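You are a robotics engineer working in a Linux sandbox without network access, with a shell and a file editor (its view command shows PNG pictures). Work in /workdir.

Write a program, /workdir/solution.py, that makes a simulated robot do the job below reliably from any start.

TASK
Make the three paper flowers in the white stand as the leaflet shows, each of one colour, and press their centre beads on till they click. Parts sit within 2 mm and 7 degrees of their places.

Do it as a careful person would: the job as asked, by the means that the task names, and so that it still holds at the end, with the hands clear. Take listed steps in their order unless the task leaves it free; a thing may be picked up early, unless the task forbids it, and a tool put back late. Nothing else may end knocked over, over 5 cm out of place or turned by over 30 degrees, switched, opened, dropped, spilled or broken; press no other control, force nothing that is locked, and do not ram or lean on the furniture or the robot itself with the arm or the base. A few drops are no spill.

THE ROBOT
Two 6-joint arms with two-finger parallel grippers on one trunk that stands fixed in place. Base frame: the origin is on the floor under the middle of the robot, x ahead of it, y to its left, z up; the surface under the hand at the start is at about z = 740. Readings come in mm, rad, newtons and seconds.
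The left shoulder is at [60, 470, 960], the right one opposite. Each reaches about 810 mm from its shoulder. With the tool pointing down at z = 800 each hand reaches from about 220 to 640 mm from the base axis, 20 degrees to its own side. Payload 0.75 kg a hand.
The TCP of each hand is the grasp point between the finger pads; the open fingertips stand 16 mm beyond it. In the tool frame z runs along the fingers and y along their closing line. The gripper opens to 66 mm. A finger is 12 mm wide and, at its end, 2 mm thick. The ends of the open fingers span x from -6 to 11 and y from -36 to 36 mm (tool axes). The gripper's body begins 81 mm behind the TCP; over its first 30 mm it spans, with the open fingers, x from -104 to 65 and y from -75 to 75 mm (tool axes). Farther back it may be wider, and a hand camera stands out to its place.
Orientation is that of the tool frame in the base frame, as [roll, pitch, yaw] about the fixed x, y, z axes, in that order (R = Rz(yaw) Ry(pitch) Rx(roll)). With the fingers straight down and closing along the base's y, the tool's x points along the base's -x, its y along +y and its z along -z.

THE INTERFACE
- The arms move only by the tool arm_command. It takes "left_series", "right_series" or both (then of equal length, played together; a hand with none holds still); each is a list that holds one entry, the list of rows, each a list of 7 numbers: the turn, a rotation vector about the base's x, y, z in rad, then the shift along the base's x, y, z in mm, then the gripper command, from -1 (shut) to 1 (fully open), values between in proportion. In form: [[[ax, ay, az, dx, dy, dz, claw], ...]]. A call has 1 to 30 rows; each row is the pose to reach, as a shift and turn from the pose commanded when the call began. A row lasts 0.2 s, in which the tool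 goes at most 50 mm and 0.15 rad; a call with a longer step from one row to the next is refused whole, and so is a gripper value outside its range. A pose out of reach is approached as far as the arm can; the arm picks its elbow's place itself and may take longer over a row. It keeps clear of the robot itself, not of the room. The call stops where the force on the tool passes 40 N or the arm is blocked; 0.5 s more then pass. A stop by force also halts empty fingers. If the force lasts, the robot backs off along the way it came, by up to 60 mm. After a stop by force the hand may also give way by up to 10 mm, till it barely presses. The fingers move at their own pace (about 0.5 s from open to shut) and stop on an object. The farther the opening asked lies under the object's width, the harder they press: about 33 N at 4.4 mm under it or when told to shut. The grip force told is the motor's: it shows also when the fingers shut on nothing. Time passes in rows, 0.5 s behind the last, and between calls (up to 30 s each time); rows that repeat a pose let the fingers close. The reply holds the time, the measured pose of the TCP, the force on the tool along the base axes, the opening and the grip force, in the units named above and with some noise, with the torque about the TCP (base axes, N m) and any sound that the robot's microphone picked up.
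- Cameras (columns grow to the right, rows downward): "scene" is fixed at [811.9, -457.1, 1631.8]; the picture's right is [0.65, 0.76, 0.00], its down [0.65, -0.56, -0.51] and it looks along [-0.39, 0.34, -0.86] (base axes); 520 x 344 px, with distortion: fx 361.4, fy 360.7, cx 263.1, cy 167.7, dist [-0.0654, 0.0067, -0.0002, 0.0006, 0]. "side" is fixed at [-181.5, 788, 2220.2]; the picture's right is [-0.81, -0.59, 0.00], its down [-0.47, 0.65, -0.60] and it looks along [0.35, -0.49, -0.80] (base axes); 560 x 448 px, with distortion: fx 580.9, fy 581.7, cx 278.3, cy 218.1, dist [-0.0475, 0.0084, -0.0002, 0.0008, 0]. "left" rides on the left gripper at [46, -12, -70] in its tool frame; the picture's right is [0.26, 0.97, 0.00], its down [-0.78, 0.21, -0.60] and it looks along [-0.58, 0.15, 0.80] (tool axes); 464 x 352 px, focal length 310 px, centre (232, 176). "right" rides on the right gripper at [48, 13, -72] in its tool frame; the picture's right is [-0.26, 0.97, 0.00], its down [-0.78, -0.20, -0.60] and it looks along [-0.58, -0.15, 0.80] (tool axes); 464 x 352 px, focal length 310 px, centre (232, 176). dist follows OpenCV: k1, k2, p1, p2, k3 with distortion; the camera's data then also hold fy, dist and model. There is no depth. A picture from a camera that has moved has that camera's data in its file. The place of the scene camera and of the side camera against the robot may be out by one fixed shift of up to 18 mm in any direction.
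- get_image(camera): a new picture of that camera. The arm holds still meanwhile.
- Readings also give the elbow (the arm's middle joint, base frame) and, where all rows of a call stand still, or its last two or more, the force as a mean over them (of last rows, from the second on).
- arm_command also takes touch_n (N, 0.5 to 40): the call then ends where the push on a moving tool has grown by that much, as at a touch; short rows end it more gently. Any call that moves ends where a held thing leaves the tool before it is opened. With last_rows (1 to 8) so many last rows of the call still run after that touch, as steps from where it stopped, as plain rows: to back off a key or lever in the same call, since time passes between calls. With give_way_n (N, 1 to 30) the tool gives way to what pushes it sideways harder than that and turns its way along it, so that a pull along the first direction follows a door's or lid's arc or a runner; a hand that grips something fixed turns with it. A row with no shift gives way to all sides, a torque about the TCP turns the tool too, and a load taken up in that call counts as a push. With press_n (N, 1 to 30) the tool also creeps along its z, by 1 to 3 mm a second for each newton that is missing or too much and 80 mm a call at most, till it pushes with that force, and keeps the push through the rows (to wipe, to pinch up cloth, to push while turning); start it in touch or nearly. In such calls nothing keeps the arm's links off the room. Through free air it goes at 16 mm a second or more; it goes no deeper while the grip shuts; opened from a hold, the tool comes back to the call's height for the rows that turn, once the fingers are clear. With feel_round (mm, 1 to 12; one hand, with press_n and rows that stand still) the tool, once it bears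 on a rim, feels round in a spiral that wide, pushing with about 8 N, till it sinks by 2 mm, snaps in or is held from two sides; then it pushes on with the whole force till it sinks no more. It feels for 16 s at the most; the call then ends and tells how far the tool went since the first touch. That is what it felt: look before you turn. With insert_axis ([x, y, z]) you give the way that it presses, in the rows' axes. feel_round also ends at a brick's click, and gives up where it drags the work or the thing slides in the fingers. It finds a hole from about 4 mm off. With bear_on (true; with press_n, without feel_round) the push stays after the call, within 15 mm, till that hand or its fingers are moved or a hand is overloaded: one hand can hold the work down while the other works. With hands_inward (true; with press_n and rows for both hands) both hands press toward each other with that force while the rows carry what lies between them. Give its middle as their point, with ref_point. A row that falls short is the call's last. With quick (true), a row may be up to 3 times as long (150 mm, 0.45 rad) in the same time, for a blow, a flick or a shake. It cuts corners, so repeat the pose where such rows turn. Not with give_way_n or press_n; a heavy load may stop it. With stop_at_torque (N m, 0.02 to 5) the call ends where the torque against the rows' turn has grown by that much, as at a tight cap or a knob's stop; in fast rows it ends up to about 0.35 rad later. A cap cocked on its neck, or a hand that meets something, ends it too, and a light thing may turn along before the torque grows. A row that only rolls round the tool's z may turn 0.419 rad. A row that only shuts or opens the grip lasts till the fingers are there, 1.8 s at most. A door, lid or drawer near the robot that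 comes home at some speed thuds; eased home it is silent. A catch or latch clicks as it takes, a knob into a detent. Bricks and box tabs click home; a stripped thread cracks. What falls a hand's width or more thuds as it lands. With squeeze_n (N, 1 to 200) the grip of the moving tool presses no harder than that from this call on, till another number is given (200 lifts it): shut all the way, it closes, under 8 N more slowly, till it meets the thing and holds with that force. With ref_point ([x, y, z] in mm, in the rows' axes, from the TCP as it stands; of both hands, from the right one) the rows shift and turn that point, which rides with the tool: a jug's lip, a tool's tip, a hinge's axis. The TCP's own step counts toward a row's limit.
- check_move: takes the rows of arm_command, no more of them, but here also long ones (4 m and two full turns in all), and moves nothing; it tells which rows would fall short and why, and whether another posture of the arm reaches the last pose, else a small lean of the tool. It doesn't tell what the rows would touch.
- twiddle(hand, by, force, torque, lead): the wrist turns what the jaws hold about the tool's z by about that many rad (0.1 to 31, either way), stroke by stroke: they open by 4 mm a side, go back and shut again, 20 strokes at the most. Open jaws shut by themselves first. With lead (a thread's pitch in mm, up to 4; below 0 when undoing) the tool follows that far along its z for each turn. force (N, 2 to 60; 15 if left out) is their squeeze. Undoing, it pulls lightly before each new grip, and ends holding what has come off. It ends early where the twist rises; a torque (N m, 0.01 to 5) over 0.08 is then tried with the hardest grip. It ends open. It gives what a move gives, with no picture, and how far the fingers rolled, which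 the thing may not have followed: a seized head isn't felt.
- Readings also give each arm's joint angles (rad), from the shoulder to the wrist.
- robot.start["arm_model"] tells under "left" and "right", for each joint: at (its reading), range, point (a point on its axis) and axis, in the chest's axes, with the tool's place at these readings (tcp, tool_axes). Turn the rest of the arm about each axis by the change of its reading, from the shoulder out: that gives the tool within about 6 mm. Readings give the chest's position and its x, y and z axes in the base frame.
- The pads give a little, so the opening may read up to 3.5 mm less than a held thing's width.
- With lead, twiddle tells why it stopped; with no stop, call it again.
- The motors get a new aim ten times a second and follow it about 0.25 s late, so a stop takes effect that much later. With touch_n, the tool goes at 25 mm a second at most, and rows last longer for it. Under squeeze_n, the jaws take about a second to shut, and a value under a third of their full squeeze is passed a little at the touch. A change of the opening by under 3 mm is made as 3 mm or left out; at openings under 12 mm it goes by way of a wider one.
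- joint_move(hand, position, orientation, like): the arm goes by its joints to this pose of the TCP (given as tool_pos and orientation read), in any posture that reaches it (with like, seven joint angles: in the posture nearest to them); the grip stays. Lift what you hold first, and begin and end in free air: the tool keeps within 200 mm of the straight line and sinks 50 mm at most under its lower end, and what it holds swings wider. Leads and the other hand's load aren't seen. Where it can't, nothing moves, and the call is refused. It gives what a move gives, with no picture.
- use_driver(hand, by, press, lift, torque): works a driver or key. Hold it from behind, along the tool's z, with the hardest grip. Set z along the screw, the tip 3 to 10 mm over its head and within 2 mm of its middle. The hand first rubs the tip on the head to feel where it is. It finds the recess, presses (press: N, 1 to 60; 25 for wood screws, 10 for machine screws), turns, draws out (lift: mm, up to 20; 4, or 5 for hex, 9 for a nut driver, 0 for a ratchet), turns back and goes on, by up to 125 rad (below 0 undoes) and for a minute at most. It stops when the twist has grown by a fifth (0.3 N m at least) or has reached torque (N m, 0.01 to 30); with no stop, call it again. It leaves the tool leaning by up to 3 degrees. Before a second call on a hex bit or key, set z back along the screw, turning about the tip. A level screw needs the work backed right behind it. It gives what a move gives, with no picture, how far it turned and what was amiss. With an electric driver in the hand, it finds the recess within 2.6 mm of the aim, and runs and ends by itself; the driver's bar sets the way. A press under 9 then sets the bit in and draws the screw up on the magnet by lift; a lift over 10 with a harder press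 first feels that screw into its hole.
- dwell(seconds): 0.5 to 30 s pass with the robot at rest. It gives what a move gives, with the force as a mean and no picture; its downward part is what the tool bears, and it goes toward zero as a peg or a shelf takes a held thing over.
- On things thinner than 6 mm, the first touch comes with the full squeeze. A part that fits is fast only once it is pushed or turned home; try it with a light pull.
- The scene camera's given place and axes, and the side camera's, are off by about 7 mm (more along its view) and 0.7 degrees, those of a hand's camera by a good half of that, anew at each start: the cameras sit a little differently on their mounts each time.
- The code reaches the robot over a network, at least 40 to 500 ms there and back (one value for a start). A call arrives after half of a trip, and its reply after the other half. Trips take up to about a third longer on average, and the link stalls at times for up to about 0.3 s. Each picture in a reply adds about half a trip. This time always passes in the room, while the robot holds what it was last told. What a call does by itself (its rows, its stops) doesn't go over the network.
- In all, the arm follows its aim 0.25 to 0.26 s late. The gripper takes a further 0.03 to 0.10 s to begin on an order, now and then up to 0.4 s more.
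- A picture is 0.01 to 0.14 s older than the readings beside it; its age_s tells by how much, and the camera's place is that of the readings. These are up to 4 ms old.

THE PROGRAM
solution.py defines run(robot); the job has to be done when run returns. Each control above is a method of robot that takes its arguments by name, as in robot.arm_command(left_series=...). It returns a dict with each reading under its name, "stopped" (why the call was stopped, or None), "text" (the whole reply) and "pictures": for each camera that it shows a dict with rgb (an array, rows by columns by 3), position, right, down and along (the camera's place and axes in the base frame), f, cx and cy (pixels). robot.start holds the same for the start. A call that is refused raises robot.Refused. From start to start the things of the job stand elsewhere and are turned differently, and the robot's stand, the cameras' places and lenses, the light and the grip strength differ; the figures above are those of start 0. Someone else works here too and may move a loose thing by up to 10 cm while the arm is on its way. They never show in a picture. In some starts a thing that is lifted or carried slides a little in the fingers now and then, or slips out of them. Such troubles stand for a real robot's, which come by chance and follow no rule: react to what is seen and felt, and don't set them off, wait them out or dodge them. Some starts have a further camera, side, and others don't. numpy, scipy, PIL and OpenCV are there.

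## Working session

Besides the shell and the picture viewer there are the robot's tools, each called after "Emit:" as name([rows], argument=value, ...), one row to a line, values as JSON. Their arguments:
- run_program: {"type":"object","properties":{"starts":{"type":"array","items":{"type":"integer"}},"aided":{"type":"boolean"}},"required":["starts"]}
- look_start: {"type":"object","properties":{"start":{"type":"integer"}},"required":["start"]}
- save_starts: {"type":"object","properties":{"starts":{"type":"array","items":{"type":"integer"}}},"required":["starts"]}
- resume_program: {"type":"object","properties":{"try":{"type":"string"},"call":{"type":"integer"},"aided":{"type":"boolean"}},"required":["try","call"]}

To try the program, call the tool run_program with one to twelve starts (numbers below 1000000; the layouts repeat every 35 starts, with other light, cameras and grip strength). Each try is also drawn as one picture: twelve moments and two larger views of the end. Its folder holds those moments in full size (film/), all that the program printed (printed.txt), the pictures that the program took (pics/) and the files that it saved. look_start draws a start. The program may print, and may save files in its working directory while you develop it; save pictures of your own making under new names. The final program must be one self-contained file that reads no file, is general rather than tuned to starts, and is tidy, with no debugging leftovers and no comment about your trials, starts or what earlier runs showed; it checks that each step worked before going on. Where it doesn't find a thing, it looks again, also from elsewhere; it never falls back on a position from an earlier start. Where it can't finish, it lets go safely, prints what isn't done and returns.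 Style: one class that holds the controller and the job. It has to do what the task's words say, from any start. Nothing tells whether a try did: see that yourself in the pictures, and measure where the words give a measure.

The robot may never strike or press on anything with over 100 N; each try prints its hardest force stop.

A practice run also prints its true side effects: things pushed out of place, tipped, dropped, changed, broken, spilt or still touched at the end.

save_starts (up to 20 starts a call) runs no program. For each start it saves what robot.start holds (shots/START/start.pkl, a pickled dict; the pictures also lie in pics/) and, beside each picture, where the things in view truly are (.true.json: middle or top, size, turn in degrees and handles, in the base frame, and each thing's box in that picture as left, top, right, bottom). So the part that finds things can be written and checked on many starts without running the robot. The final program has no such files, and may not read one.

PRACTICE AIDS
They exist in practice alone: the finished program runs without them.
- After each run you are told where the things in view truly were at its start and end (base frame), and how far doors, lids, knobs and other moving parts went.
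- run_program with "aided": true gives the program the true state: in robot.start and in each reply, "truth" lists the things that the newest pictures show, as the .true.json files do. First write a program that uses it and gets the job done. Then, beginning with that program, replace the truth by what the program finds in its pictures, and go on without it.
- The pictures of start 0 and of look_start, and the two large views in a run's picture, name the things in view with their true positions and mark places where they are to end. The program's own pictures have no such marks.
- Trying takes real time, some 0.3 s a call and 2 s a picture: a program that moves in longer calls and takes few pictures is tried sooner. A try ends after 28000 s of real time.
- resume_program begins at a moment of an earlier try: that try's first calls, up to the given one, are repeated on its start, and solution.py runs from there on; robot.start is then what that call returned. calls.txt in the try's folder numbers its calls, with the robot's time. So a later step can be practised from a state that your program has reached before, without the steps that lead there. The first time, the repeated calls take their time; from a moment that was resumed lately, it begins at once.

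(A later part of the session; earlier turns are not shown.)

```bash
cd /workdir && cat src/g_stock.py src/h_plan.py
```

```text
    # ------------------------------------------------------------ knowing the table

    def survey(self):
        """Looks at the whole table with both hands, learns the arms' errors and finds the things."""
        for side, arm in self.arms.items():
            if not arm.parked:
                self.park(side)
        offset, sighted = self.new_offset(), True
        for side, arm in self.arms.items():
            shots = self.look_round(side, offset)
            white = white_of([shot.image * arm.white for shot in shots])
            for shot in shots:
                shot.image *= arm.white / white
            arm.white = white
            self.overview += shots
            sighted &= self.find_fingers(side, [shot for shot in self.overview if shot.side == side])
        if not (sighted and self.calibrate()):
            raise RuntimeError("the pictures don't yet tell where the cameras are")
        self.find_furniture()
        self.stand.pose = find_bare_stand([without(shot, easel_body(self.easel)) for shot in self.overview])
        if self.stand.pose is None:
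            raise RuntimeError("the stand isn't seen")
        self.stand.sure = True
        if self.stand.pose[1, 0] < 0:
            self.stand.pose = self.stand.pose @ frame(axes=rotation(2, np.pi))
        self.spot_parts(self.parts, self.overview)
        return True

    def find_furniture(self):
        """Finds the two boards with their pegs, the leaflet, and where the table is bare."""
        self.boards, self.easel, self.plain = find_boards(self.overview), find_easel(self.overview), plainness(self.overview)
        pegs = [apply(board, box_corners(*rows, [BOARD_Z + 2.5])) for board, rows in zip(self.boards, PEGS)]
        leaflet = [[8 + 130 * rise, y, TABLE_Z + 260 * rise] for rise in np.linspace(0, 1, 15) for y in np.linspace(-200, 200, 21)]
        prop = box_corners((50, 90, 130, 170), (-195, 195), (TABLE_Z + 10, TABLE_Z + 40))
        self.fixtures = np.r_[balls(apply(self.easel, np.r_[leaflet, prop]), 15), balls(np.concatenate(pegs), 3)]

    def floor_under(self, points, margin=2.0):
        """The height of the stand's top, a board or else the table under points."""
        def over(pose, half):
            return (np.abs(apply(invert(pose), points)[..., :2]) < np.add(half, margin)).all(-1)

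        on_board = np.any([over(board, BOARD_HALF) for board in self.boards], 0)
        return np.where(over(self.stand.pose, STAND_HALF), STAND_Z, np.where(on_board, BOARD_Z, TABLE_Z))

    def settled(self, kind, pose):
        """A loose part's fitted pose, set upright or on its side on the floor if it is nearly so."""
        shape, middle = SHAPES[kind], apply(pose, SHAPES[kind].centre)
        if pose[2, 2] > (0.75 if kind in ROUND else 0.985):
            axes = rotation(2, heading(pose[:, 0]))
        elif kind in ROUND and abs(pose[2, 2]) < 0.75 - 0.6 * (kind == "stem"):
            axes = side_axes(kind, heading(pose[:, 2]))
        else:
            return pose
        rest = resting(shape, middle, axes, self.floor_under(middle))
        return rest if abs(apply(rest, shape.centre)[2] - middle[2]) < 4.5 else frame(middle - axes @ shape.centre, axes)

    def lookalikes(self, part):
        return [other for other in self.resting_parts(but=part) if other.colour == part.colour]

    def alone(self, shot, part, *bodies):
        """The picture without the known things that could be taken for a part."""
        others = [as_balls(other.kind, other.pose) for other in self.lookalikes(part)]
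        corners = box_corners(*[(-1, 1)] * 3)
        return without(shot, *bodies, *((body[:, None, :3] + (body[:, None, 3:] + 2) * corners).reshape(-1, 3) for body in others))

    def spot_parts(self, parts, shots):
        """Gives a place to those of some parts that the pictures show."""
        shots = [without(shot, easel_body(self.easel)) for shot in shots]
        for kinds in (["card"], ["stem"], ["collar"], CUPS, ["bead"]):
            for colour in TINTS:
                missing = [part for part in parts if part.kind in kinds and part.colour == colour]
                if missing:
                    views = [self.alone(shot, missing[0]) for shot in shots]
                    for kind, pose in self.sightings([part.kind for part in missing], colour, views):
                        part = next(part for part in missing if part.kind == kind and part.pose is None)
                        part.pose, part.sure = pose, kind != "bead"

    def sightings(self, kinds, colour, shots):
        """Parts of one colour, at most one for each of the kinds, as (kind, pose)."""
        if kinds == ["card"]:
            shape, fits = SHAPES["card"], []
            for floor in (CARD_Z, BOARD_Z, TABLE_Z, STAND_Z):
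                face = find_card(shots, floor + 3)
                if face is not None:
                    pose, miss = fit(shape, [colour], shifted(face, -3 * UP), best_views(shots, shape, face, 5),
                                     (3, 1e-3, 1e-4, 0.03), (3, 1.5))
                    fits.append((miss + 0.02 * (floor != CARD_Z), pose))
            print('card fits', [round(float(f[0]), 3) for f in fits])  # DEBUG
            return [("card", min(fits, key=lambda attempt: attempt[0])[1])] if fits else []
        found = []
        if "stem" in kinds:
            found = [("stem", pose) for pose in find_standing_stems(shots)[:len(kinds)]]
            for _, pose in found:
                self.fixtures = np.r_[self.fixtures, balls(pose[:3, 3] + box_corners((-6, 6), (-6, 6), (6, 16)), 7)]
                self.blocks.append(block_under(pose))
            shots = [without(shot, *(apply(pose, rings((9, 0), (9, STEM))) for _, pose in found)) for shot in shots]
        top = apply(self.stand.pose, SHAPES["stand"].points)
        over_stand = self.floor_under(np.dstack([GRID, GRID[..., :1]])) == STAND_Z
        for floor, allowed, hidden in ((BOARD_Z - 3, ~over_stand, [top, *self.blocks]), (STAND_Z, over_stand, [])):
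            left = list((Counter(kinds) - Counter(kind for kind, _ in found)).elements())
            if left:
                loose = find_loose([without(shot, *hidden) for shot in shots], colour, left, floor, allowed)
                found += [(kind, self.settled(kind, pose)) for kind, pose in loose]
        return found

    def viewpoints(self, side, points, distance, tilts, obstacles):
        """Tool poses from which the camera looks at some points, and their costs. Tilts (degrees) map to costs."""
        arm = self.arms[side]
        axes = leaning(np.tile(np.arange(24) * np.pi / 12, len(tilts)), np.radians(np.repeat(list(tilts), 24)))
        eye = arm.model.mount[:3, 3]
        poses = frame(points.mean(0) - axes @ (eye + distance * unit(FINGERTIPS + [4, 0, 0] - eye)), axes)
        costs = self.pose_costs(side, poses, OPEN, obstacles, 10, least=12) + np.repeat(list(tilts.values()), 24)
        costs += 0.1 * length(self.joints_for(side, poses) - arm.joints)
        costs -= 3 * sample(self.free_view(side, OPEN), self.seen_from(side, poses, points)).mean(-1)
        return poses[np.isfinite(costs)], costs[np.isfinite(costs)]

    def views_of(self, points, distance, count=2):
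        """Pictures of some points from different directions, taken one by one, by the working hand if it gets there."""
        points = np.atleast_2d(points)
        target = points.mean(0)
        sides = sorted(SIDES, key=lambda side: length(target - SHOULDER[side]) + 120 * self.arms[side].parked)
        ways = np.zeros((0, 3))
        for side in sides:
            arm = self.arms[side]
            poses, costs = self.viewpoints(side, points, distance, DOWNWARD, self.obstacles())
            for pose in poses[np.argsort(costs)]:
                way = unit(apply(pose, arm.model.mount[:3, 3]) - target)
                if len(ways) < count and (length(ways - way) > 0.35).all():
                    if not arm.held:
                        self.set_opening(side, OPEN)
                    self.travel(side, pose)
                    ways = np.r_[ways, [way]]
                    yield self.past_load(self.look(side))

    def locate(self, part):
        """Finds a loose part: from close by where it was last, else from farther off, else on the whole table."""
        shape = SHAPES[part.kind]
        if part.pose is not None:
            part.last = apply(part.pose, shape.centre)
        part.pose, part.sure = None, False
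        for distance in (140, 270)[shape.size > 60:] if part.last is not None else ():
            self.spot_parts([part], list(self.views_of(part.last, distance)))
            if part.pose is not None:
                part.sure |= distance < 200
                return
        offset = self.new_offset()
        shots = [shot for side in SIDES if not self.arms[side].held for shot in self.look_round(side, offset)]
        self.spot_parts([part], shots)
        if part.pose is None:
            part.last = None
            raise RuntimeError(f"a {part.colour} {NAMES[part.kind]} isn't seen")

    def move_stand(self, pose):
        """Notes the stand's pose, turned like the one known before, for it and for all that it holds."""
        pose = pose @ frame(axes=rotation(2, np.pi * (pose[:3, 0] @ self.stand.pose[:3, 0] < 0)))
        for part in self.parts:
            if part.placed:
                part.pose = pose @ invert(self.stand.pose) @ part.pose
        self.stand.pose, self.stand.sure = pose, True

    def locate_stand(self):
        """Finds the stand again, near where it was."""
        middle = self.stand.pose[:3, 3]
        shots = [without(shot, easel_body(self.easel)) for x in (-PITCH, PITCH)
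                 for shot in self.views_of(apply(self.stand.pose, [x, 0, 0]), 330)]
        near = length(GRID - middle[:2]) < 130
        pose = find_dressed_stand(shots, near) if self.parts[0].placed else find_bare_stand(shots, near)
        if pose is None:
            raise RuntimeError("the stand isn't seen")
        self.move_stand(pose)
        for flower in self.flowers:
            flower.lean = np.zeros(3)

    # ------------------------------------------------------------ choosing grasps

    def pose_costs(self, side, poses, opening, obstacles, headroom, slack=0.0, least=0.0, keep=None):
        """How poor tool poses are, for the arm and for the room round the hand; infinite for those that won't do.

        Slack widens the joints' ranges, and least is the gap that the hand needs. With keep, only so many poses
        along the last axis are considered: those that suit the arm best.
        """
        costs = sum(strain(self.joints_for(side, shifted(poses, up * UP)), slack) for up in (0, headroom))
        ends = apply(poses, finger_ends(opening))
        if keep:
            costs[costs > np.sort(costs, -1)[..., :keep].max(-1, keepdims=True)] = np.inf
        able = np.isfinite(costs)
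        if able.any():
            gaps = np.minimum(*(self.room(side, shifted(poses[able], up * UP), opening, obstacles, load=False)
                                for up in (0, 20))) - least
            clear = (ends[able][..., 2] - self.floor_under(ends[able])).min(-1) > 0.5 + min(least, 0)
            costs[able] += np.where(clear & (gaps > 0), 2 * np.exp(-np.abs(gaps) / 4), np.inf)
        return costs

    def take_costs(self, part, pose, slack=0.0, keep=None):
        """The costs of picking a part up from a pose, by hand, grasp and turn."""
        table, obstacles = GRASPS[part.kind], self.obstacles(but=part)
        usable = table.lying == (part.kind in ROUND and pose[2, 2] < 0.5)
        tools = pose @ table.symmetry @ table.poses[usable, None]
        costs = np.full((len(SIDES), len(usable), len(table.symmetry)), np.inf)
        for k, side in enumerate(SIDES):
            costs[k, usable] = self.pose_costs(side, tools, table.gape, obstacles, 40, slack, -10 * slack, keep)
        if table.lying[usable].any():
            costs[:, usable] += np.where(np.abs(tools[..., 2, 1]) < 0.1, 0, np.inf)
        return costs + table.costs[:, None]

    def give_costs(self, side, part, goal, grasps, leans=(0.0,), slack=0.0, keep=None):
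        """Tool poses that bring a part to a goal, and their costs, by grasp and then by turn and lean.

        A part that will right itself may be let go leaning about the fingers' closing line.
        """
        shape, table, leans = SHAPES[part.kind], GRASPS[part.kind], np.array(leans)
        leant = grasps[:, None] @ frame(axes=rotation(1, leans))
        tools = (goal @ table.symmetry[:, None] @ leant[:, None]).reshape(len(grasps), -1, 4, 4)
        carried = tools @ invert(grasps)[:, None]
        shifts = apply(goal, shape.centre) - apply(carried, shape.centre)
        shifts[..., 2] = lowest(shape, goal) - (carried[..., 2, :] @ np.c_[shape.hull, np.ones(len(shape.hull))].T).min(-1)
        tools, opening, obstacles = shifted(tools, shifts), min(table.width + 6, OPEN), self.obstacles(but=part)
        ends = apply(tools, finger_ends(opening))
        lifts = np.maximum((self.floor_under(ends) + 1 - ends[..., 2]).max(-1), 0)
        tools = shifted(tools, lifts[..., None] * UP)
        if part.kind == "bead":
            obstacles = obstacles[length(obstacles[:, :2] - goal[:2, 3]) > SHAPES["small"].radius + 3]
        costs = self.pose_costs(side, tools, opening, obstacles, 35, slack, -40 * slack, keep)
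        return tools, costs + lifts / 2 + np.tile((leans / 0.25) ** 2, len(table.symmetry))

    def goal_costs(self, part, goal, leans=(0.0,), keep=None):
        """The cost of bringing a part to a goal, by hand and grasp."""
        return np.array([self.give_costs(side, part, goal, GRASPS[part.kind].poses, leans, keep=keep)[1].min(1) for side in SIDES])

    def final_costs(self, part, flower):
        """The cost of putting a part in its place, by hand and grasp. A bead goes on only if it was taken upright."""
        costs = self.goal_costs(part, self.release_pose(part.kind, flower))
        return np.where(GRASPS[part.kind].lying & (part.kind == "bead"), np.inf, costs)

    def rests(self, part, lying):
        """Poses at which a part can be put down on the bare table, within reach of both hands or close to one.

        A stem stands only in a free hole.
        """
        shape = SHAPES[part.kind]
        if part.kind == "stem" and not lying:
            return [self.seat("stem", flower) for flower in self.flowers if not self.stem_in(flower, but=part)]
        cells = GRID[::6, ::6].reshape(-1, 2)
        obstacles = self.obstacles(but=part)
        gaps = np.minimum(on_grid(self.plain, cells), (length(cells[:, None] - obstacles[:, :2]) - obstacles[:, 3]).min(1))
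        cells, gaps = cells[gaps > shape.radius + 10], gaps[gaps > shape.radius + 10]
        reaches = np.array([length(cells - SHOULDER[side][:2]) for side in SIDES])
        cramped = 3 * np.maximum(shape.radius + 45 - gaps, 0)
        places = []
        for merit, count in ((reaches.max(0), 3 if lying else 8), *((np.abs(reach - 400), 2 if lying else 4) for reach in reaches)):
            costs = merit + cramped
            for _ in range(min(count, len(cells))):
                places.append(cells[np.argmin(costs)])
                costs = costs + 1000 * (length(cells - places[-1]) < 35)
        if lying:
            turns = [side_axes(part.kind, angle) for angle in np.arange(12) * np.pi / 6]
        else:
            turns = rotation(2, {"card": np.arange(8) * np.pi / 8, "bead": [0]}.get(part.kind, [0, SIXTH / 2]))
        poses = [resting(shape, place, axes, self.floor_under(np.r_[place, 0])) for place in places for axes in turns]
        bodies = [as_balls(part.kind, pose) for pose in poses]
        return [pose for pose, body in zip(poses, bodies) if (on_grid(self.plain, body) > body[:, 3] + 4).all()
                and (length(body[::3, None, :2] - obstacles[:, :2]) - obstacles[:, 3]).min() > 10]

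    def detours(self, part, flower, lying):
        """Rests for a part, what it costs to go on from each, and what it costs to go on by them from each grasp."""
        rests = self.rests(part, False) + (self.rests(part, True) if lying else [])
        if not rests:
            return Record(rests=[], onward=[], costs=np.full((len(SIDES), len(GRASPS[part.kind].poses)), np.inf))
        takes = np.array([self.take_costs(part, rest, keep=3).min(2) for rest in rests])
        gives = np.array([self.goal_costs(part, shifted(rest, DROP * UP), leans_at(part.kind, rest), keep=3) for rest in rests])
        costs = final = self.final_costs(part, flower)
        for _ in range(3):
            onward = (takes + np.minimum(final, costs)).min((1, 2)) + RELAY
            costs = (gives + onward[:, None, None]).min(0)
        return Record(rests=rests, onward=onward, costs=costs)

    def plan(self, part, flower):
        """The hand and grasp with which to take a part to its place, or first to a rest."""
        table, takes = GRASPS[part.kind], self.take_costs(part, part.pose)
        if takes.min() == np.inf:
            takes = self.take_costs(part, part.pose, slack=0.12)
        final = costs = self.final_costs(part, flower)
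        detours = None
        for lying in (False, True)[:1 + (part.kind in ROUND and part.pose[2, 2] < 0.5)]:
            if (takes.min(2) + costs).min() > RELAY * (1 + 2 * lying):
                detours = self.detours(part, flower, lying)
                costs = np.minimum(final, detours.costs)
        totals = takes + costs[..., None]
        if totals.min() == np.inf:
            part.sure = False
            raise RuntimeError(f"no grasp is found for a {part.colour} {NAMES[part.kind]}")
        hand, grasp, turned = np.unravel_index(np.argmin(totals), totals.shape)
        print('plan', part.kind, SIDES[hand], 'cost %.1f' % totals.min(), 'take %.1f' % takes[hand, grasp, turned], 'grasp', grasp, 'relay' if final[hand, grasp] > costs[hand, grasp] else 'direct')  # DEBUG
        return Record(side=SIDES[hand], grasp=table.symmetry[turned] @ table.poses[grasp],
                      detours=detours if final[hand, grasp] > costs[hand, grasp] else None)

    def choose(self, parts, flower):
        """Of some like parts, the one to use for a flower, minding the flowers that still need one."""
        if len(parts) == 1:
            return parts[0]
        flowers = [flower] + [other for other in self.flowers if other is not flower and parts[0].kind not in other.parts]
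        takes = [self.take_costs(part, part.pose).min(2) for part in parts]
        finals = [self.final_costs(parts[0], each) for each in flowers[:len(parts)]]
        costs = [[min((take + final).min(), 2 * RELAY + min(take.min(), 50)) for take in takes] for final in finals]
        return parts[linear_sum_assignment(costs * np.linspace(1.2, 1, len(parts))[:, None])[1][0]]

    def seat(self, kind, flower):
        """Where a part belongs."""
        if kind == "card":
            return shifted(self.stand.pose, -RECESS * UP)
        height, spin, _ = STACK[kind]
        return self.stand.pose @ frame([flower.x, 0, height - flower.depth], rotation(2, spin))

    def release_pose(self, kind, flower):
        """Where a part is let go, to drop into its place."""
        if kind == "stem":
            return shifted(self.seat(kind, flower), (flower.depth - RECESS - ENTRY) * UP)
        return shifted(self.seat(kind, flower), (RECESS + 5.0 if kind == "card" else STACK[kind][2]) * UP)

    def stem_in(self, flower, but=None):
        """The stem, save one, that stands in a flower's hole, or None."""
        return next((part for part in self.resting_parts(but) if part.kind == "stem" and part.pose[2, 2] > 0.9
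                     and length(part.pose[:3, 3] - self.seat("stem", flower)[:3, 3]) < 12), None)

    def pin_top(self, flower):
        return apply(self.seat("stem", flower), STEM * UP) + flower.lean
```

```bash
cd /workdir && cat src/c1_vision.py src/e_calib.py
```

```text
# ---------------------------------------------------------------- seeing

def blur(image, sigma):
    return cv2.GaussianBlur(np.asarray(image, np.float32), (0, 0), sigma)


def grow(mask, pixels):
    """Widens a mask by so many pixels, or narrows it if that is below zero."""
    disc = cv2.getStructuringElement(cv2.MORPH_ELLIPSE, (2 * abs(pixels) + 1,) * 2)
    return (cv2.dilate if pixels > 0 else cv2.erode)(mask.astype(np.uint8), disc) > 0


def white_of(pictures):
    """The colour of the brightest neutral things in some pictures, where they aren't overexposed."""
    pixels = np.concatenate([cv2.blur(rgb.astype(np.float32), (5, 5))[~grow(rgb.max(2) > 250, 3)] for rgb in pictures])
    floor = pixels.min(1)
    return np.median(pixels[floor >= np.percentile(floor, 95)], 0)


def colour_mask(shot, colour):
    """Pixels of one hue, whatever their brightness."""
    if colour not in shot.masks:
        smooth = blur(shot.image, 0.8) + 0.015
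        red, blue = np.log(smooth[..., 0] / smooth[..., 1]), np.log(smooth[..., 2] / smooth[..., 1])
        hue, least = np.radians(TINTS[colour][0]), TINTS[colour][1]
        strength = red * np.cos(hue) + blue * np.sin(hue)
        stray = np.abs(blue * np.cos(hue) - red * np.sin(hue))
        shot.masks[colour] = ((strength > least) & (stray < 0.04 + 0.24 * strength)
                              & (smooth.max(2) > 0.08) & shot.clear)
    return shot.masks[colour]


def blobs(mask, least):
    """The mask's connected patches, each as an array of (column, row)."""
    count, labels = cv2.connectedComponents(grow(grow(mask, 1), -1).astype(np.uint8))
    sizes = np.bincount(labels.ravel(), minlength=count)
    return [np.argwhere(labels == k)[:, ::-1].astype(float) for k in range(1, count) if sizes[k] >= least]


def project(shot, points):
    local = apply(invert(shot.pose), points)
    return local[..., :2] / np.maximum(local[..., 2:], 5.0) * shot.focal + shot.centre


def rays(shot, pixels):
    flat = (np.asarray(pixels, float) - shot.centre) / shot.focal
    return np.concatenate([flat, np.ones_like(flat[..., :1])], -1) @ shot.pose[:3, :3].T


def on_level(shot, pixels, height):
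    """Where the pixels' rays meet a level plane."""
    eye, ways = shot.pose[:3, 3], rays(shot, pixels)
    return eye + ways * ((height - eye[2]) / np.minimum(ways[..., 2], -0.05))[..., None]


def scale_at(shot, point):
    """Pixels a millimetre at a point."""
    return shot.focal / max(apply(invert(shot.pose), point)[2], 5.0)


def window(shot, points, margin):
    """The part of the picture round some points, as left, top, right, bottom."""
    pixels, size = project(shot, points), shot.image.shape[1::-1]
    low = np.clip(pixels.min(0) - margin, 0, size).astype(int)
    return (*low, *np.clip(pixels.max(0) + margin + 1, 0, size).astype(int))


def crop(image, box):
    return image[box[1]:box[3], box[0]:box[2]]


def render(shot, shape, pose, box, sigma=1.0):
    """How much of each pixel in the box the shape covers."""
    size, fine = (box[2] - box[0], box[3] - box[1]), 3
    pixels = ((project(shot, apply(pose, shape.points)) - box[:2] + 0.5) * fine - 0.5) * 16
    pieces = np.split(np.round(pixels).astype(np.int32), shape.cuts)
    canvas = np.zeros((size[1] * fine, size[0] * fine), np.uint8)
    for piece in pieces[:shape.solids]:
        cv2.fillConvexPoly(canvas, cv2.convexHull(piece), 255, 8, 4)
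    for piece in pieces[shape.solids:shape.solids + shape.sheets]:
        cv2.fillPoly(canvas, [piece], 255, 8, 4)
    rims = pieces[shape.solids + shape.sheets:]
    for pair in zip(rims[::2], rims[1::2]):
        area, common = cv2.intersectConvexConvex(*(cv2.convexHull(rim.astype(np.float32)) for rim in pair))
        if area > 0:
            cv2.fillConvexPoly(canvas, np.round(common).astype(np.int32), 0, 8, 4)
    return blur(cv2.resize(canvas, size, interpolation=cv2.INTER_AREA), sigma) / 255


def unmix(image, model, clear):
    """Each pixel's share of the thing's colour against the colour beside it, and how sure that is."""
    def local_colour(where):
        weight = (where & clear).astype(np.float32)
        return blur(image * weight[..., None], 2.5) / (blur(weight, 2.5)[..., None] + 1e-6), blur(weight, 2.5) > 0.01

    (inner, has_inner), (outer, has_outer) = local_colour(model > 0.88), local_colour(model < 0.06)
    ii, io, oo = (inner * inner).sum(2), (inner * outer).sum(2), (outer * outer).sum(2)
    pi, po = (image * inner).sum(2), (image * outer).sum(2)
    slack = 2e-3 * ii * oo / (ii + oo + 1e-6) + 1e-5
    ii, io, oo, pi, po = ii + slack, io + slack, oo + slack, pi + slack, po + slack
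    own, other = np.maximum(pi * oo - po * io, 0), np.maximum(po * ii - pi * io, 0)
    contrast = (ii * oo - io * io) / np.maximum(ii, oo)
    return own / (own + other + 1e-12), contrast / (contrast + 0.03 ** 2) * (has_inner & has_outer & clear)


def fit(shape, colours, pose, shots, trust=(30.0, 30.0, 0.6, 1.0), stages=(3.0, 1.5, 0, 0)):
    """Moves a shape till its outline matches the pictures.

    A stage above zero matches the colour masks blurred by so many pixels, a zero the fine edges.
    Trust is the expected error of the given pose: place and height (mm), tilt and spin (rad).
    Returns the pose and the share of the outline's area that still disagrees.
    """
    first, miss = pose, 9.0
    stiffness = np.diag(1 / np.repeat(trust, (2, 1, 2, 1)) ** 2)

    def moved(start, step):
        axes = start[:3, :3] @ turn(step[3:])
        return frame(apply(start, shape.centre) + step[:3] - axes @ shape.centre, axes)

    for stage in stages:
        sigma, views = max(stage, 1.0), []
        for shot in shots:
            box = window(shot, apply(pose, shape.points), 6 + 3 * stage)
            if min(box[2] - box[0], box[3] - box[1]) < 10:
                continue
            clear = crop(shot.clear, box)
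            mask = crop(np.any([colour_mask(shot, colour) for colour in colours], 0), box)
            if stage:
                seen, weight = blur(mask, sigma) / (blur(clear, sigma) + 1e-6), clear.astype(np.float32)
            else:
                seen, weight = unmix(crop(shot.image, box), render(shot, shape, pose, box), clear)
            views.append((shot, box, seen, weight, mask))
        if not views:
            return pose, 9.0
        pixel = sigma / scale_at(views[0][0], apply(pose, shape.centre))
        probes = np.diag([0.6 * pixel] * 3 + [2.5 * pixel / shape.size] * 3)
        for _ in range(4 if stage else 2):
            gone = np.r_[apply(pose, shape.centre) - apply(first, shape.centre),
                         first[:3, :3].T @ turn_between(first, pose)]
            normal, pull = stiffness.copy(), -stiffness @ gone
            for shot, box, seen, weight, _ in views:
                error = seen - render(shot, shape, pose, box, sigma)
                slopes = np.array([(render(shot, shape, moved(pose, probe), box, sigma)
                                    - render(shot, shape, moved(pose, -probe), box, sigma)).ravel() / (2 * probe.sum())
                                   for probe in probes])
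                weighted = slopes * (4 * sigma * weight / (1 + (error / 0.4) ** 2)).ravel()
                normal += weighted @ slopes.T
                pull += weighted @ error.ravel()
            step = np.linalg.solve(normal, pull)
            step /= max(1.0, length(step[3:]) / 0.3)
            pose = moved(pose, step)
            if (np.abs(step) < 0.3 * probes.diagonal()).all():
                break
    wrong = total = 0.0
    for shot, box, _, _, mask in views:
        model, clear = render(shot, shape, pose, box), crop(shot.clear, box)
        near = grow(model > 0.5, 4) & clear
        wrong += np.clip(np.abs(blur(mask, 1.0) - model) * 2 - 0.5, 0, 1)[near].sum()
        total += model[clear].sum()
    return pose, wrong / total if total > 20 else 9.0


def refit(kind, colour, pose, shots, reach=3.0):
    """Fits a part near its known pose; it keeps its height and tilt unless the pictures clearly tell otherwise."""
    shape, spin = SHAPES[kind], 1e-4 if kind in ROUND else 0.2
    free, free_miss = fit(shape, [colour], pose, shots, (reach, 3, 0.15, spin), (reach + 1, 2, 0, 0))
    start = frame([*apply(free, shape.centre)[:2], apply(pose, shape.centre)[2]], pose[:3, :3]) @ frame(-shape.centre)
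    start = start @ frame(axes=rotation(2, (pose[:3, :3].T @ turn_between(pose, free))[2]))
    kept, kept_miss = fit(shape, [colour], start, shots, (2, 1e-3, 1e-4, spin), (1.5, 0, 0))
    changed = abs((apply(free, shape.centre) - apply(kept, shape.centre))[2]) > 2.5 or free[:3, 2] @ pose[:3, 2] < 0.996
    return (free, free_miss) if changed and free_miss < kept_miss - 0.01 else (kept, kept_miss)


def petal_guesses(shot, colour):
    """Flat-lying cups or collars that could explain the patches of one colour."""
    guesses = []
    for pixels in blobs(colour_mask(shot, colour), 60):
        spots = on_level(shot, pixels, BOARD_Z + 6)
        middle = spots.mean(0)
        offsets = (spots - middle)[:, :2]
        radii = length(offsets)
        reach = np.percentile(radii, 97) * 1.03
        if not 10 < reach < 38:
            continue
        outer = radii > 0.75 * reach
        spin = np.angle((radii[outer] ** 4 * np.exp(6j * heading(offsets[outer]))).sum()) / 6
        kinds = ["collar"] if colour == "green" else sorted(CUPS, key=lambda k: abs(np.log(SHAPES[k].radius / reach)))
        guesses.append((kinds[0], frame(middle - 6 * UP, rotation(2, spin))))
    return guesses


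def sample(image, pixels, outside=0):
    """The image's values at the pixels."""
    columns, rows = np.moveaxis(np.round(np.clip(pixels, -9, 9999)).astype(int), -1, 0)
    inside = (columns >= 0) & (columns < image.shape[1]) & (rows >= 0) & (rows < image.shape[0])
    values = image[np.where(inside, rows, 0), np.where(inside, columns, 0)]
    values[~inside] = outside
    return values


def shown(shot, shape, pose):
    """The share of a shape that is in the picture and not behind a finger."""
    return sample(shot.clear, project(shot, apply(pose, shape.points))).mean()


def without(shot, *bodies):
    """The same picture with the convex hulls of some sets of points left out."""
    hidden = np.zeros(shot.clear.shape, np.uint8)
    for points in bodies:
        if apply(invert(shot.pose), points)[:, 2].max() > 5:
            cv2.fillConvexPoly(hidden, cv2.convexHull(np.round(project(shot, points)).astype(np.int32)), 1)
    clear = shot.clear & (hidden == 0)
    return Record(**{**vars(shot), "clear": clear, "masks": {name: mask & clear for name, mask in shot.masks.items()}})

    # ------------------------------------------------------------ calibration

    def arm_parts(self, side, errors=None):
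        """An arm's true base, joint offsets, link lengths and camera mount."""
        arm = self.arms[side]
        e = (arm.errors if errors is None else errors) * ARM_ERRORS
        base = frame(SHOULDER[side] + e[8:11], turn([e[11], e[12], 0])) @ frame(-SHOULDER[side])
        mount = frame(FINGERTIPS + e[13:16], turn(e[16:19])) @ frame(-FINGERTIPS) @ arm.mount
        return Record(base=base, offsets=e[:6], links=LINKS + [e[6], e[7], 0], mount=mount)

    def tool_pose(self, side, joints=None, model=None):
        """Where the tool truly is at these joint readings."""
        model = model or self.arms[side].model
        joints = self.arms[side].joints if joints is None else joints
        return model.base @ forward(side, joints + model.offsets, model.links)

    def joints_for(self, side, pose):
        """The joint readings at which the tool truly has this pose."""
        model = self.arms[side].model
        return inverse(side, invert(model.base) @ pose, model.links) - model.offsets

    def set_errors(self, side, errors, shots):
        arm = self.arms[side]
        arm.errors = errors
        arm.model = self.arm_parts(side)
        for shot in shots:
            if shot.side == side:
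                shot.tool = self.tool_pose(side, shot.joints)
                shot.pose = shot.tool @ arm.model.mount

    def find_fingers(self, side, shots):
        """Places the camera on the hand by the outline of the open fingers, which stay dark in all pictures."""
        arm = self.arms[side]
        dark = np.max([shot.image for shot in shots], 0).max(2) < 0.48
        filled = np.zeros(dark.shape, np.uint8)
        for pixels in blobs(grow(grow(dark, -3), 3), 3000):
            cv2.fillConvexPoly(filled, cv2.convexHull(pixels.astype(np.int32)), 1)
        view = Record(**vars(shots[0]))
        view.pose, view.clear = arm.mount, np.zeros(dark.shape, bool)
        view.clear[:270, 25:-25] = True
        view.masks = {"finger": grow(filled, -3) | (dark & grow(filled, 3))}
        pose, miss = fit(finger_shape(OPEN, roots=False), ["finger"], frame(), [view], (8, 8, 5e-4, 5e-4), (10, 4, 1.5, 1))
        if miss > 0.05:
            return False
        arm.mount = invert(pose) @ arm.mount
        self.set_errors(side, arm.errors, shots)
        for shot in shots:
            shot.clear, shot.masks = self.past_fingers(shot), {}
        return True

    def past_fingers(self, shot):
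        """The pixels that the fingers leave free."""
        height, width = shot.image.shape[:2]
        return ~grow(render(shot, finger_shape(shot.opening), shot.tool, (0, 0, width, height)) > 0.3, 2)

    @staticmethod
    def landmarks_in(shots):
        """Cups and collars that are wholly in view, as points in the cameras' frames."""
        marks = []
        for shot in shots:
            for colour in (*COLOURS, "green"):
                for kind, guess in petal_guesses(shot, colour):
                    shape = SHAPES[kind]
                    if shown(shot, shape, guess) < 0.85:
                        continue
                    pose, miss = fit(shape, [colour], guess, [shot], stages=(2.5, 0, 0))
                    if miss < 0.06 and shown(shot, shape, pose) > 0.93:
                        marks.append(Record(shot=shot, colour=colour, lift=shape.centre[2], level=pose[2, 2] > 0.985,
                                            local=apply(invert(shot.pose) @ pose, shape.centre)))
        return marks

    def guess_wrist(self, side, marks):
        """The wrist offsets at which the pictures agree best on where the landmarks lie."""
        steps = np.arange(-3.5, 3.6, 0.45)
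        tries = np.zeros((len(steps) ** 3, 6))
        tries[:, 3:] = box_corners(steps, steps, steps)
        joints = np.array([mark.shot.joints for mark in marks]) + (tries * ARM_ERRORS[:6])[:, None]
        cameras = forward(side, joints) @ self.arms[side].mount
        ways = (cameras[..., :3, :3] @ np.array([mark.local for mark in marks])[..., None])[..., 0]
        spots = cameras[..., :2, 3] + ways[..., :2] * (BOARD_Z + 4 - cameras[..., 2:3, 3]) / ways[..., 2:]
        score = -0.05 * (tries ** 2).sum(1)
        for i, a in enumerate(marks):
            for j, b in enumerate(marks[:i]):
                if a.colour == b.colour and a.shot is not b.shot:
                    score += np.exp(-(length(spots[:, i] - spots[:, j]) / 12) ** 2)
        return np.r_[tries[np.argmax(score)], np.zeros(len(ARM_ERRORS) - 6)]

    def adjust(self, marks, gate, use_range):
        """Fits both arms' errors and the landmarks' places to all sightings; returns each arm's good sightings."""
        groups = []
        for mark in marks:
            spot = on_level(mark.shot, project(mark.shot, apply(mark.shot.pose, mark.local)), BOARD_Z + 4)
            near = [g for g in groups if g.colour == mark.colour and length(np.mean(g.spots, 0) - spot) < gate]
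            if not near:
                near = [Record(colour=mark.colour, spots=[], marks=[])]
                groups += near
            near[0].spots.append(spot)
            near[0].marks.append(mark)
        groups = [g for g in groups if len(g.marks) > 1]
        if not groups:
            return {side: 0 for side in SIDES}
        seen = {side: [(k, mark) for k, g in enumerate(groups) for mark in g.marks if mark.shot.side == side]
                for side in SIDES}
        lifts = np.array([np.median([mark.lift for mark in g.marks]) for g in groups])
        level = np.array([np.mean([mark.level for mark in g.marks]) > 0.6 for g in groups])
        floors, doubt, count = np.full(len(groups), BOARD_Z - 2), np.full(len(groups), 5.0), len(ARM_ERRORS)

        def misfits(x, side):
            if not seen[side]:
                return np.zeros((0, 3))
            model = self.arm_parts(side, x[SIDES.index(side) * count:][:count])
            cameras = self.tool_pose(side, np.array([mark.shot.joints for _, mark in seen[side]]), model) @ model.mount
            places = x[2 * count:].reshape(-1, 3)[[k for k, _ in seen[side]]]
            due, got = apply(invert(cameras), places[:, None])[:, 0], np.array([mark.local for _, mark in seen[side]])
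            return np.c_[(due[:, :2] / due[:, 2:] - got[:, :2] / got[:, 2:]) / 1e-3,
                         (due[:, 2] / got[:, 2] - 1) / 0.02 * use_range]

        def residuals(x, softness):
            errors = np.concatenate([misfits(x, side) for side in SIDES])
            squared = (errors ** 2).sum(1, keepdims=True) / softness ** 2 + 1e-9
            return np.r_[(errors * np.sqrt(np.log1p(squared) / squared)).ravel(), x[:2 * count],
                         (x[2 * count + 2::3] - lifts - floors) / doubt]

        x = np.r_[self.arms["left"].errors, self.arms["right"].errors, np.ravel([np.mean(g.spots, 0) for g in groups])]
        for softness in (30, 8, 3):
            x = least_squares(residuals, x, args=(softness,), method="lm", ftol=1e-4).x
        if use_range:
            feet, tries = x[2 * count + 2::3] - lifts, np.linspace(-6, 6, 49)[:, None]
            nearest = np.where(feet + tries > (TABLE_Z + BOARD_Z) / 2, BOARD_Z, TABLE_Z)
            closeness = np.exp(-((feet + tries - nearest) / 1.2) ** 2) * level
            best = np.argmax(closeness.sum(1) - 0.01 * tries[:, 0] ** 2)
            floors, doubt = nearest[best], np.where(closeness[best] > 0.2, 0.7, 8.0)
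            x = least_squares(residuals, x, args=(3,), method="lm", ftol=1e-4).x
        for k, side in enumerate(SIDES):
            self.set_errors(side, x[k * count:][:count], self.overview)
        return {side: int((length(misfits(x, side)) < 4).sum()) for side in SIDES}

    def calibrate(self):
        """Learns from the overview how far each arm and camera truly is from its readings."""
        marks = self.landmarks_in(self.overview)
        for side in SIDES:
            own = [mark for mark in marks if mark.shot.side == side]
            if len(own) < 6:
                return False
            self.set_errors(side, self.guess_wrist(side, own), self.overview)
        self.adjust(marks, 25, False)
        return min(self.adjust(self.landmarks_in(self.overview), 10, True).values()) >= 9
```

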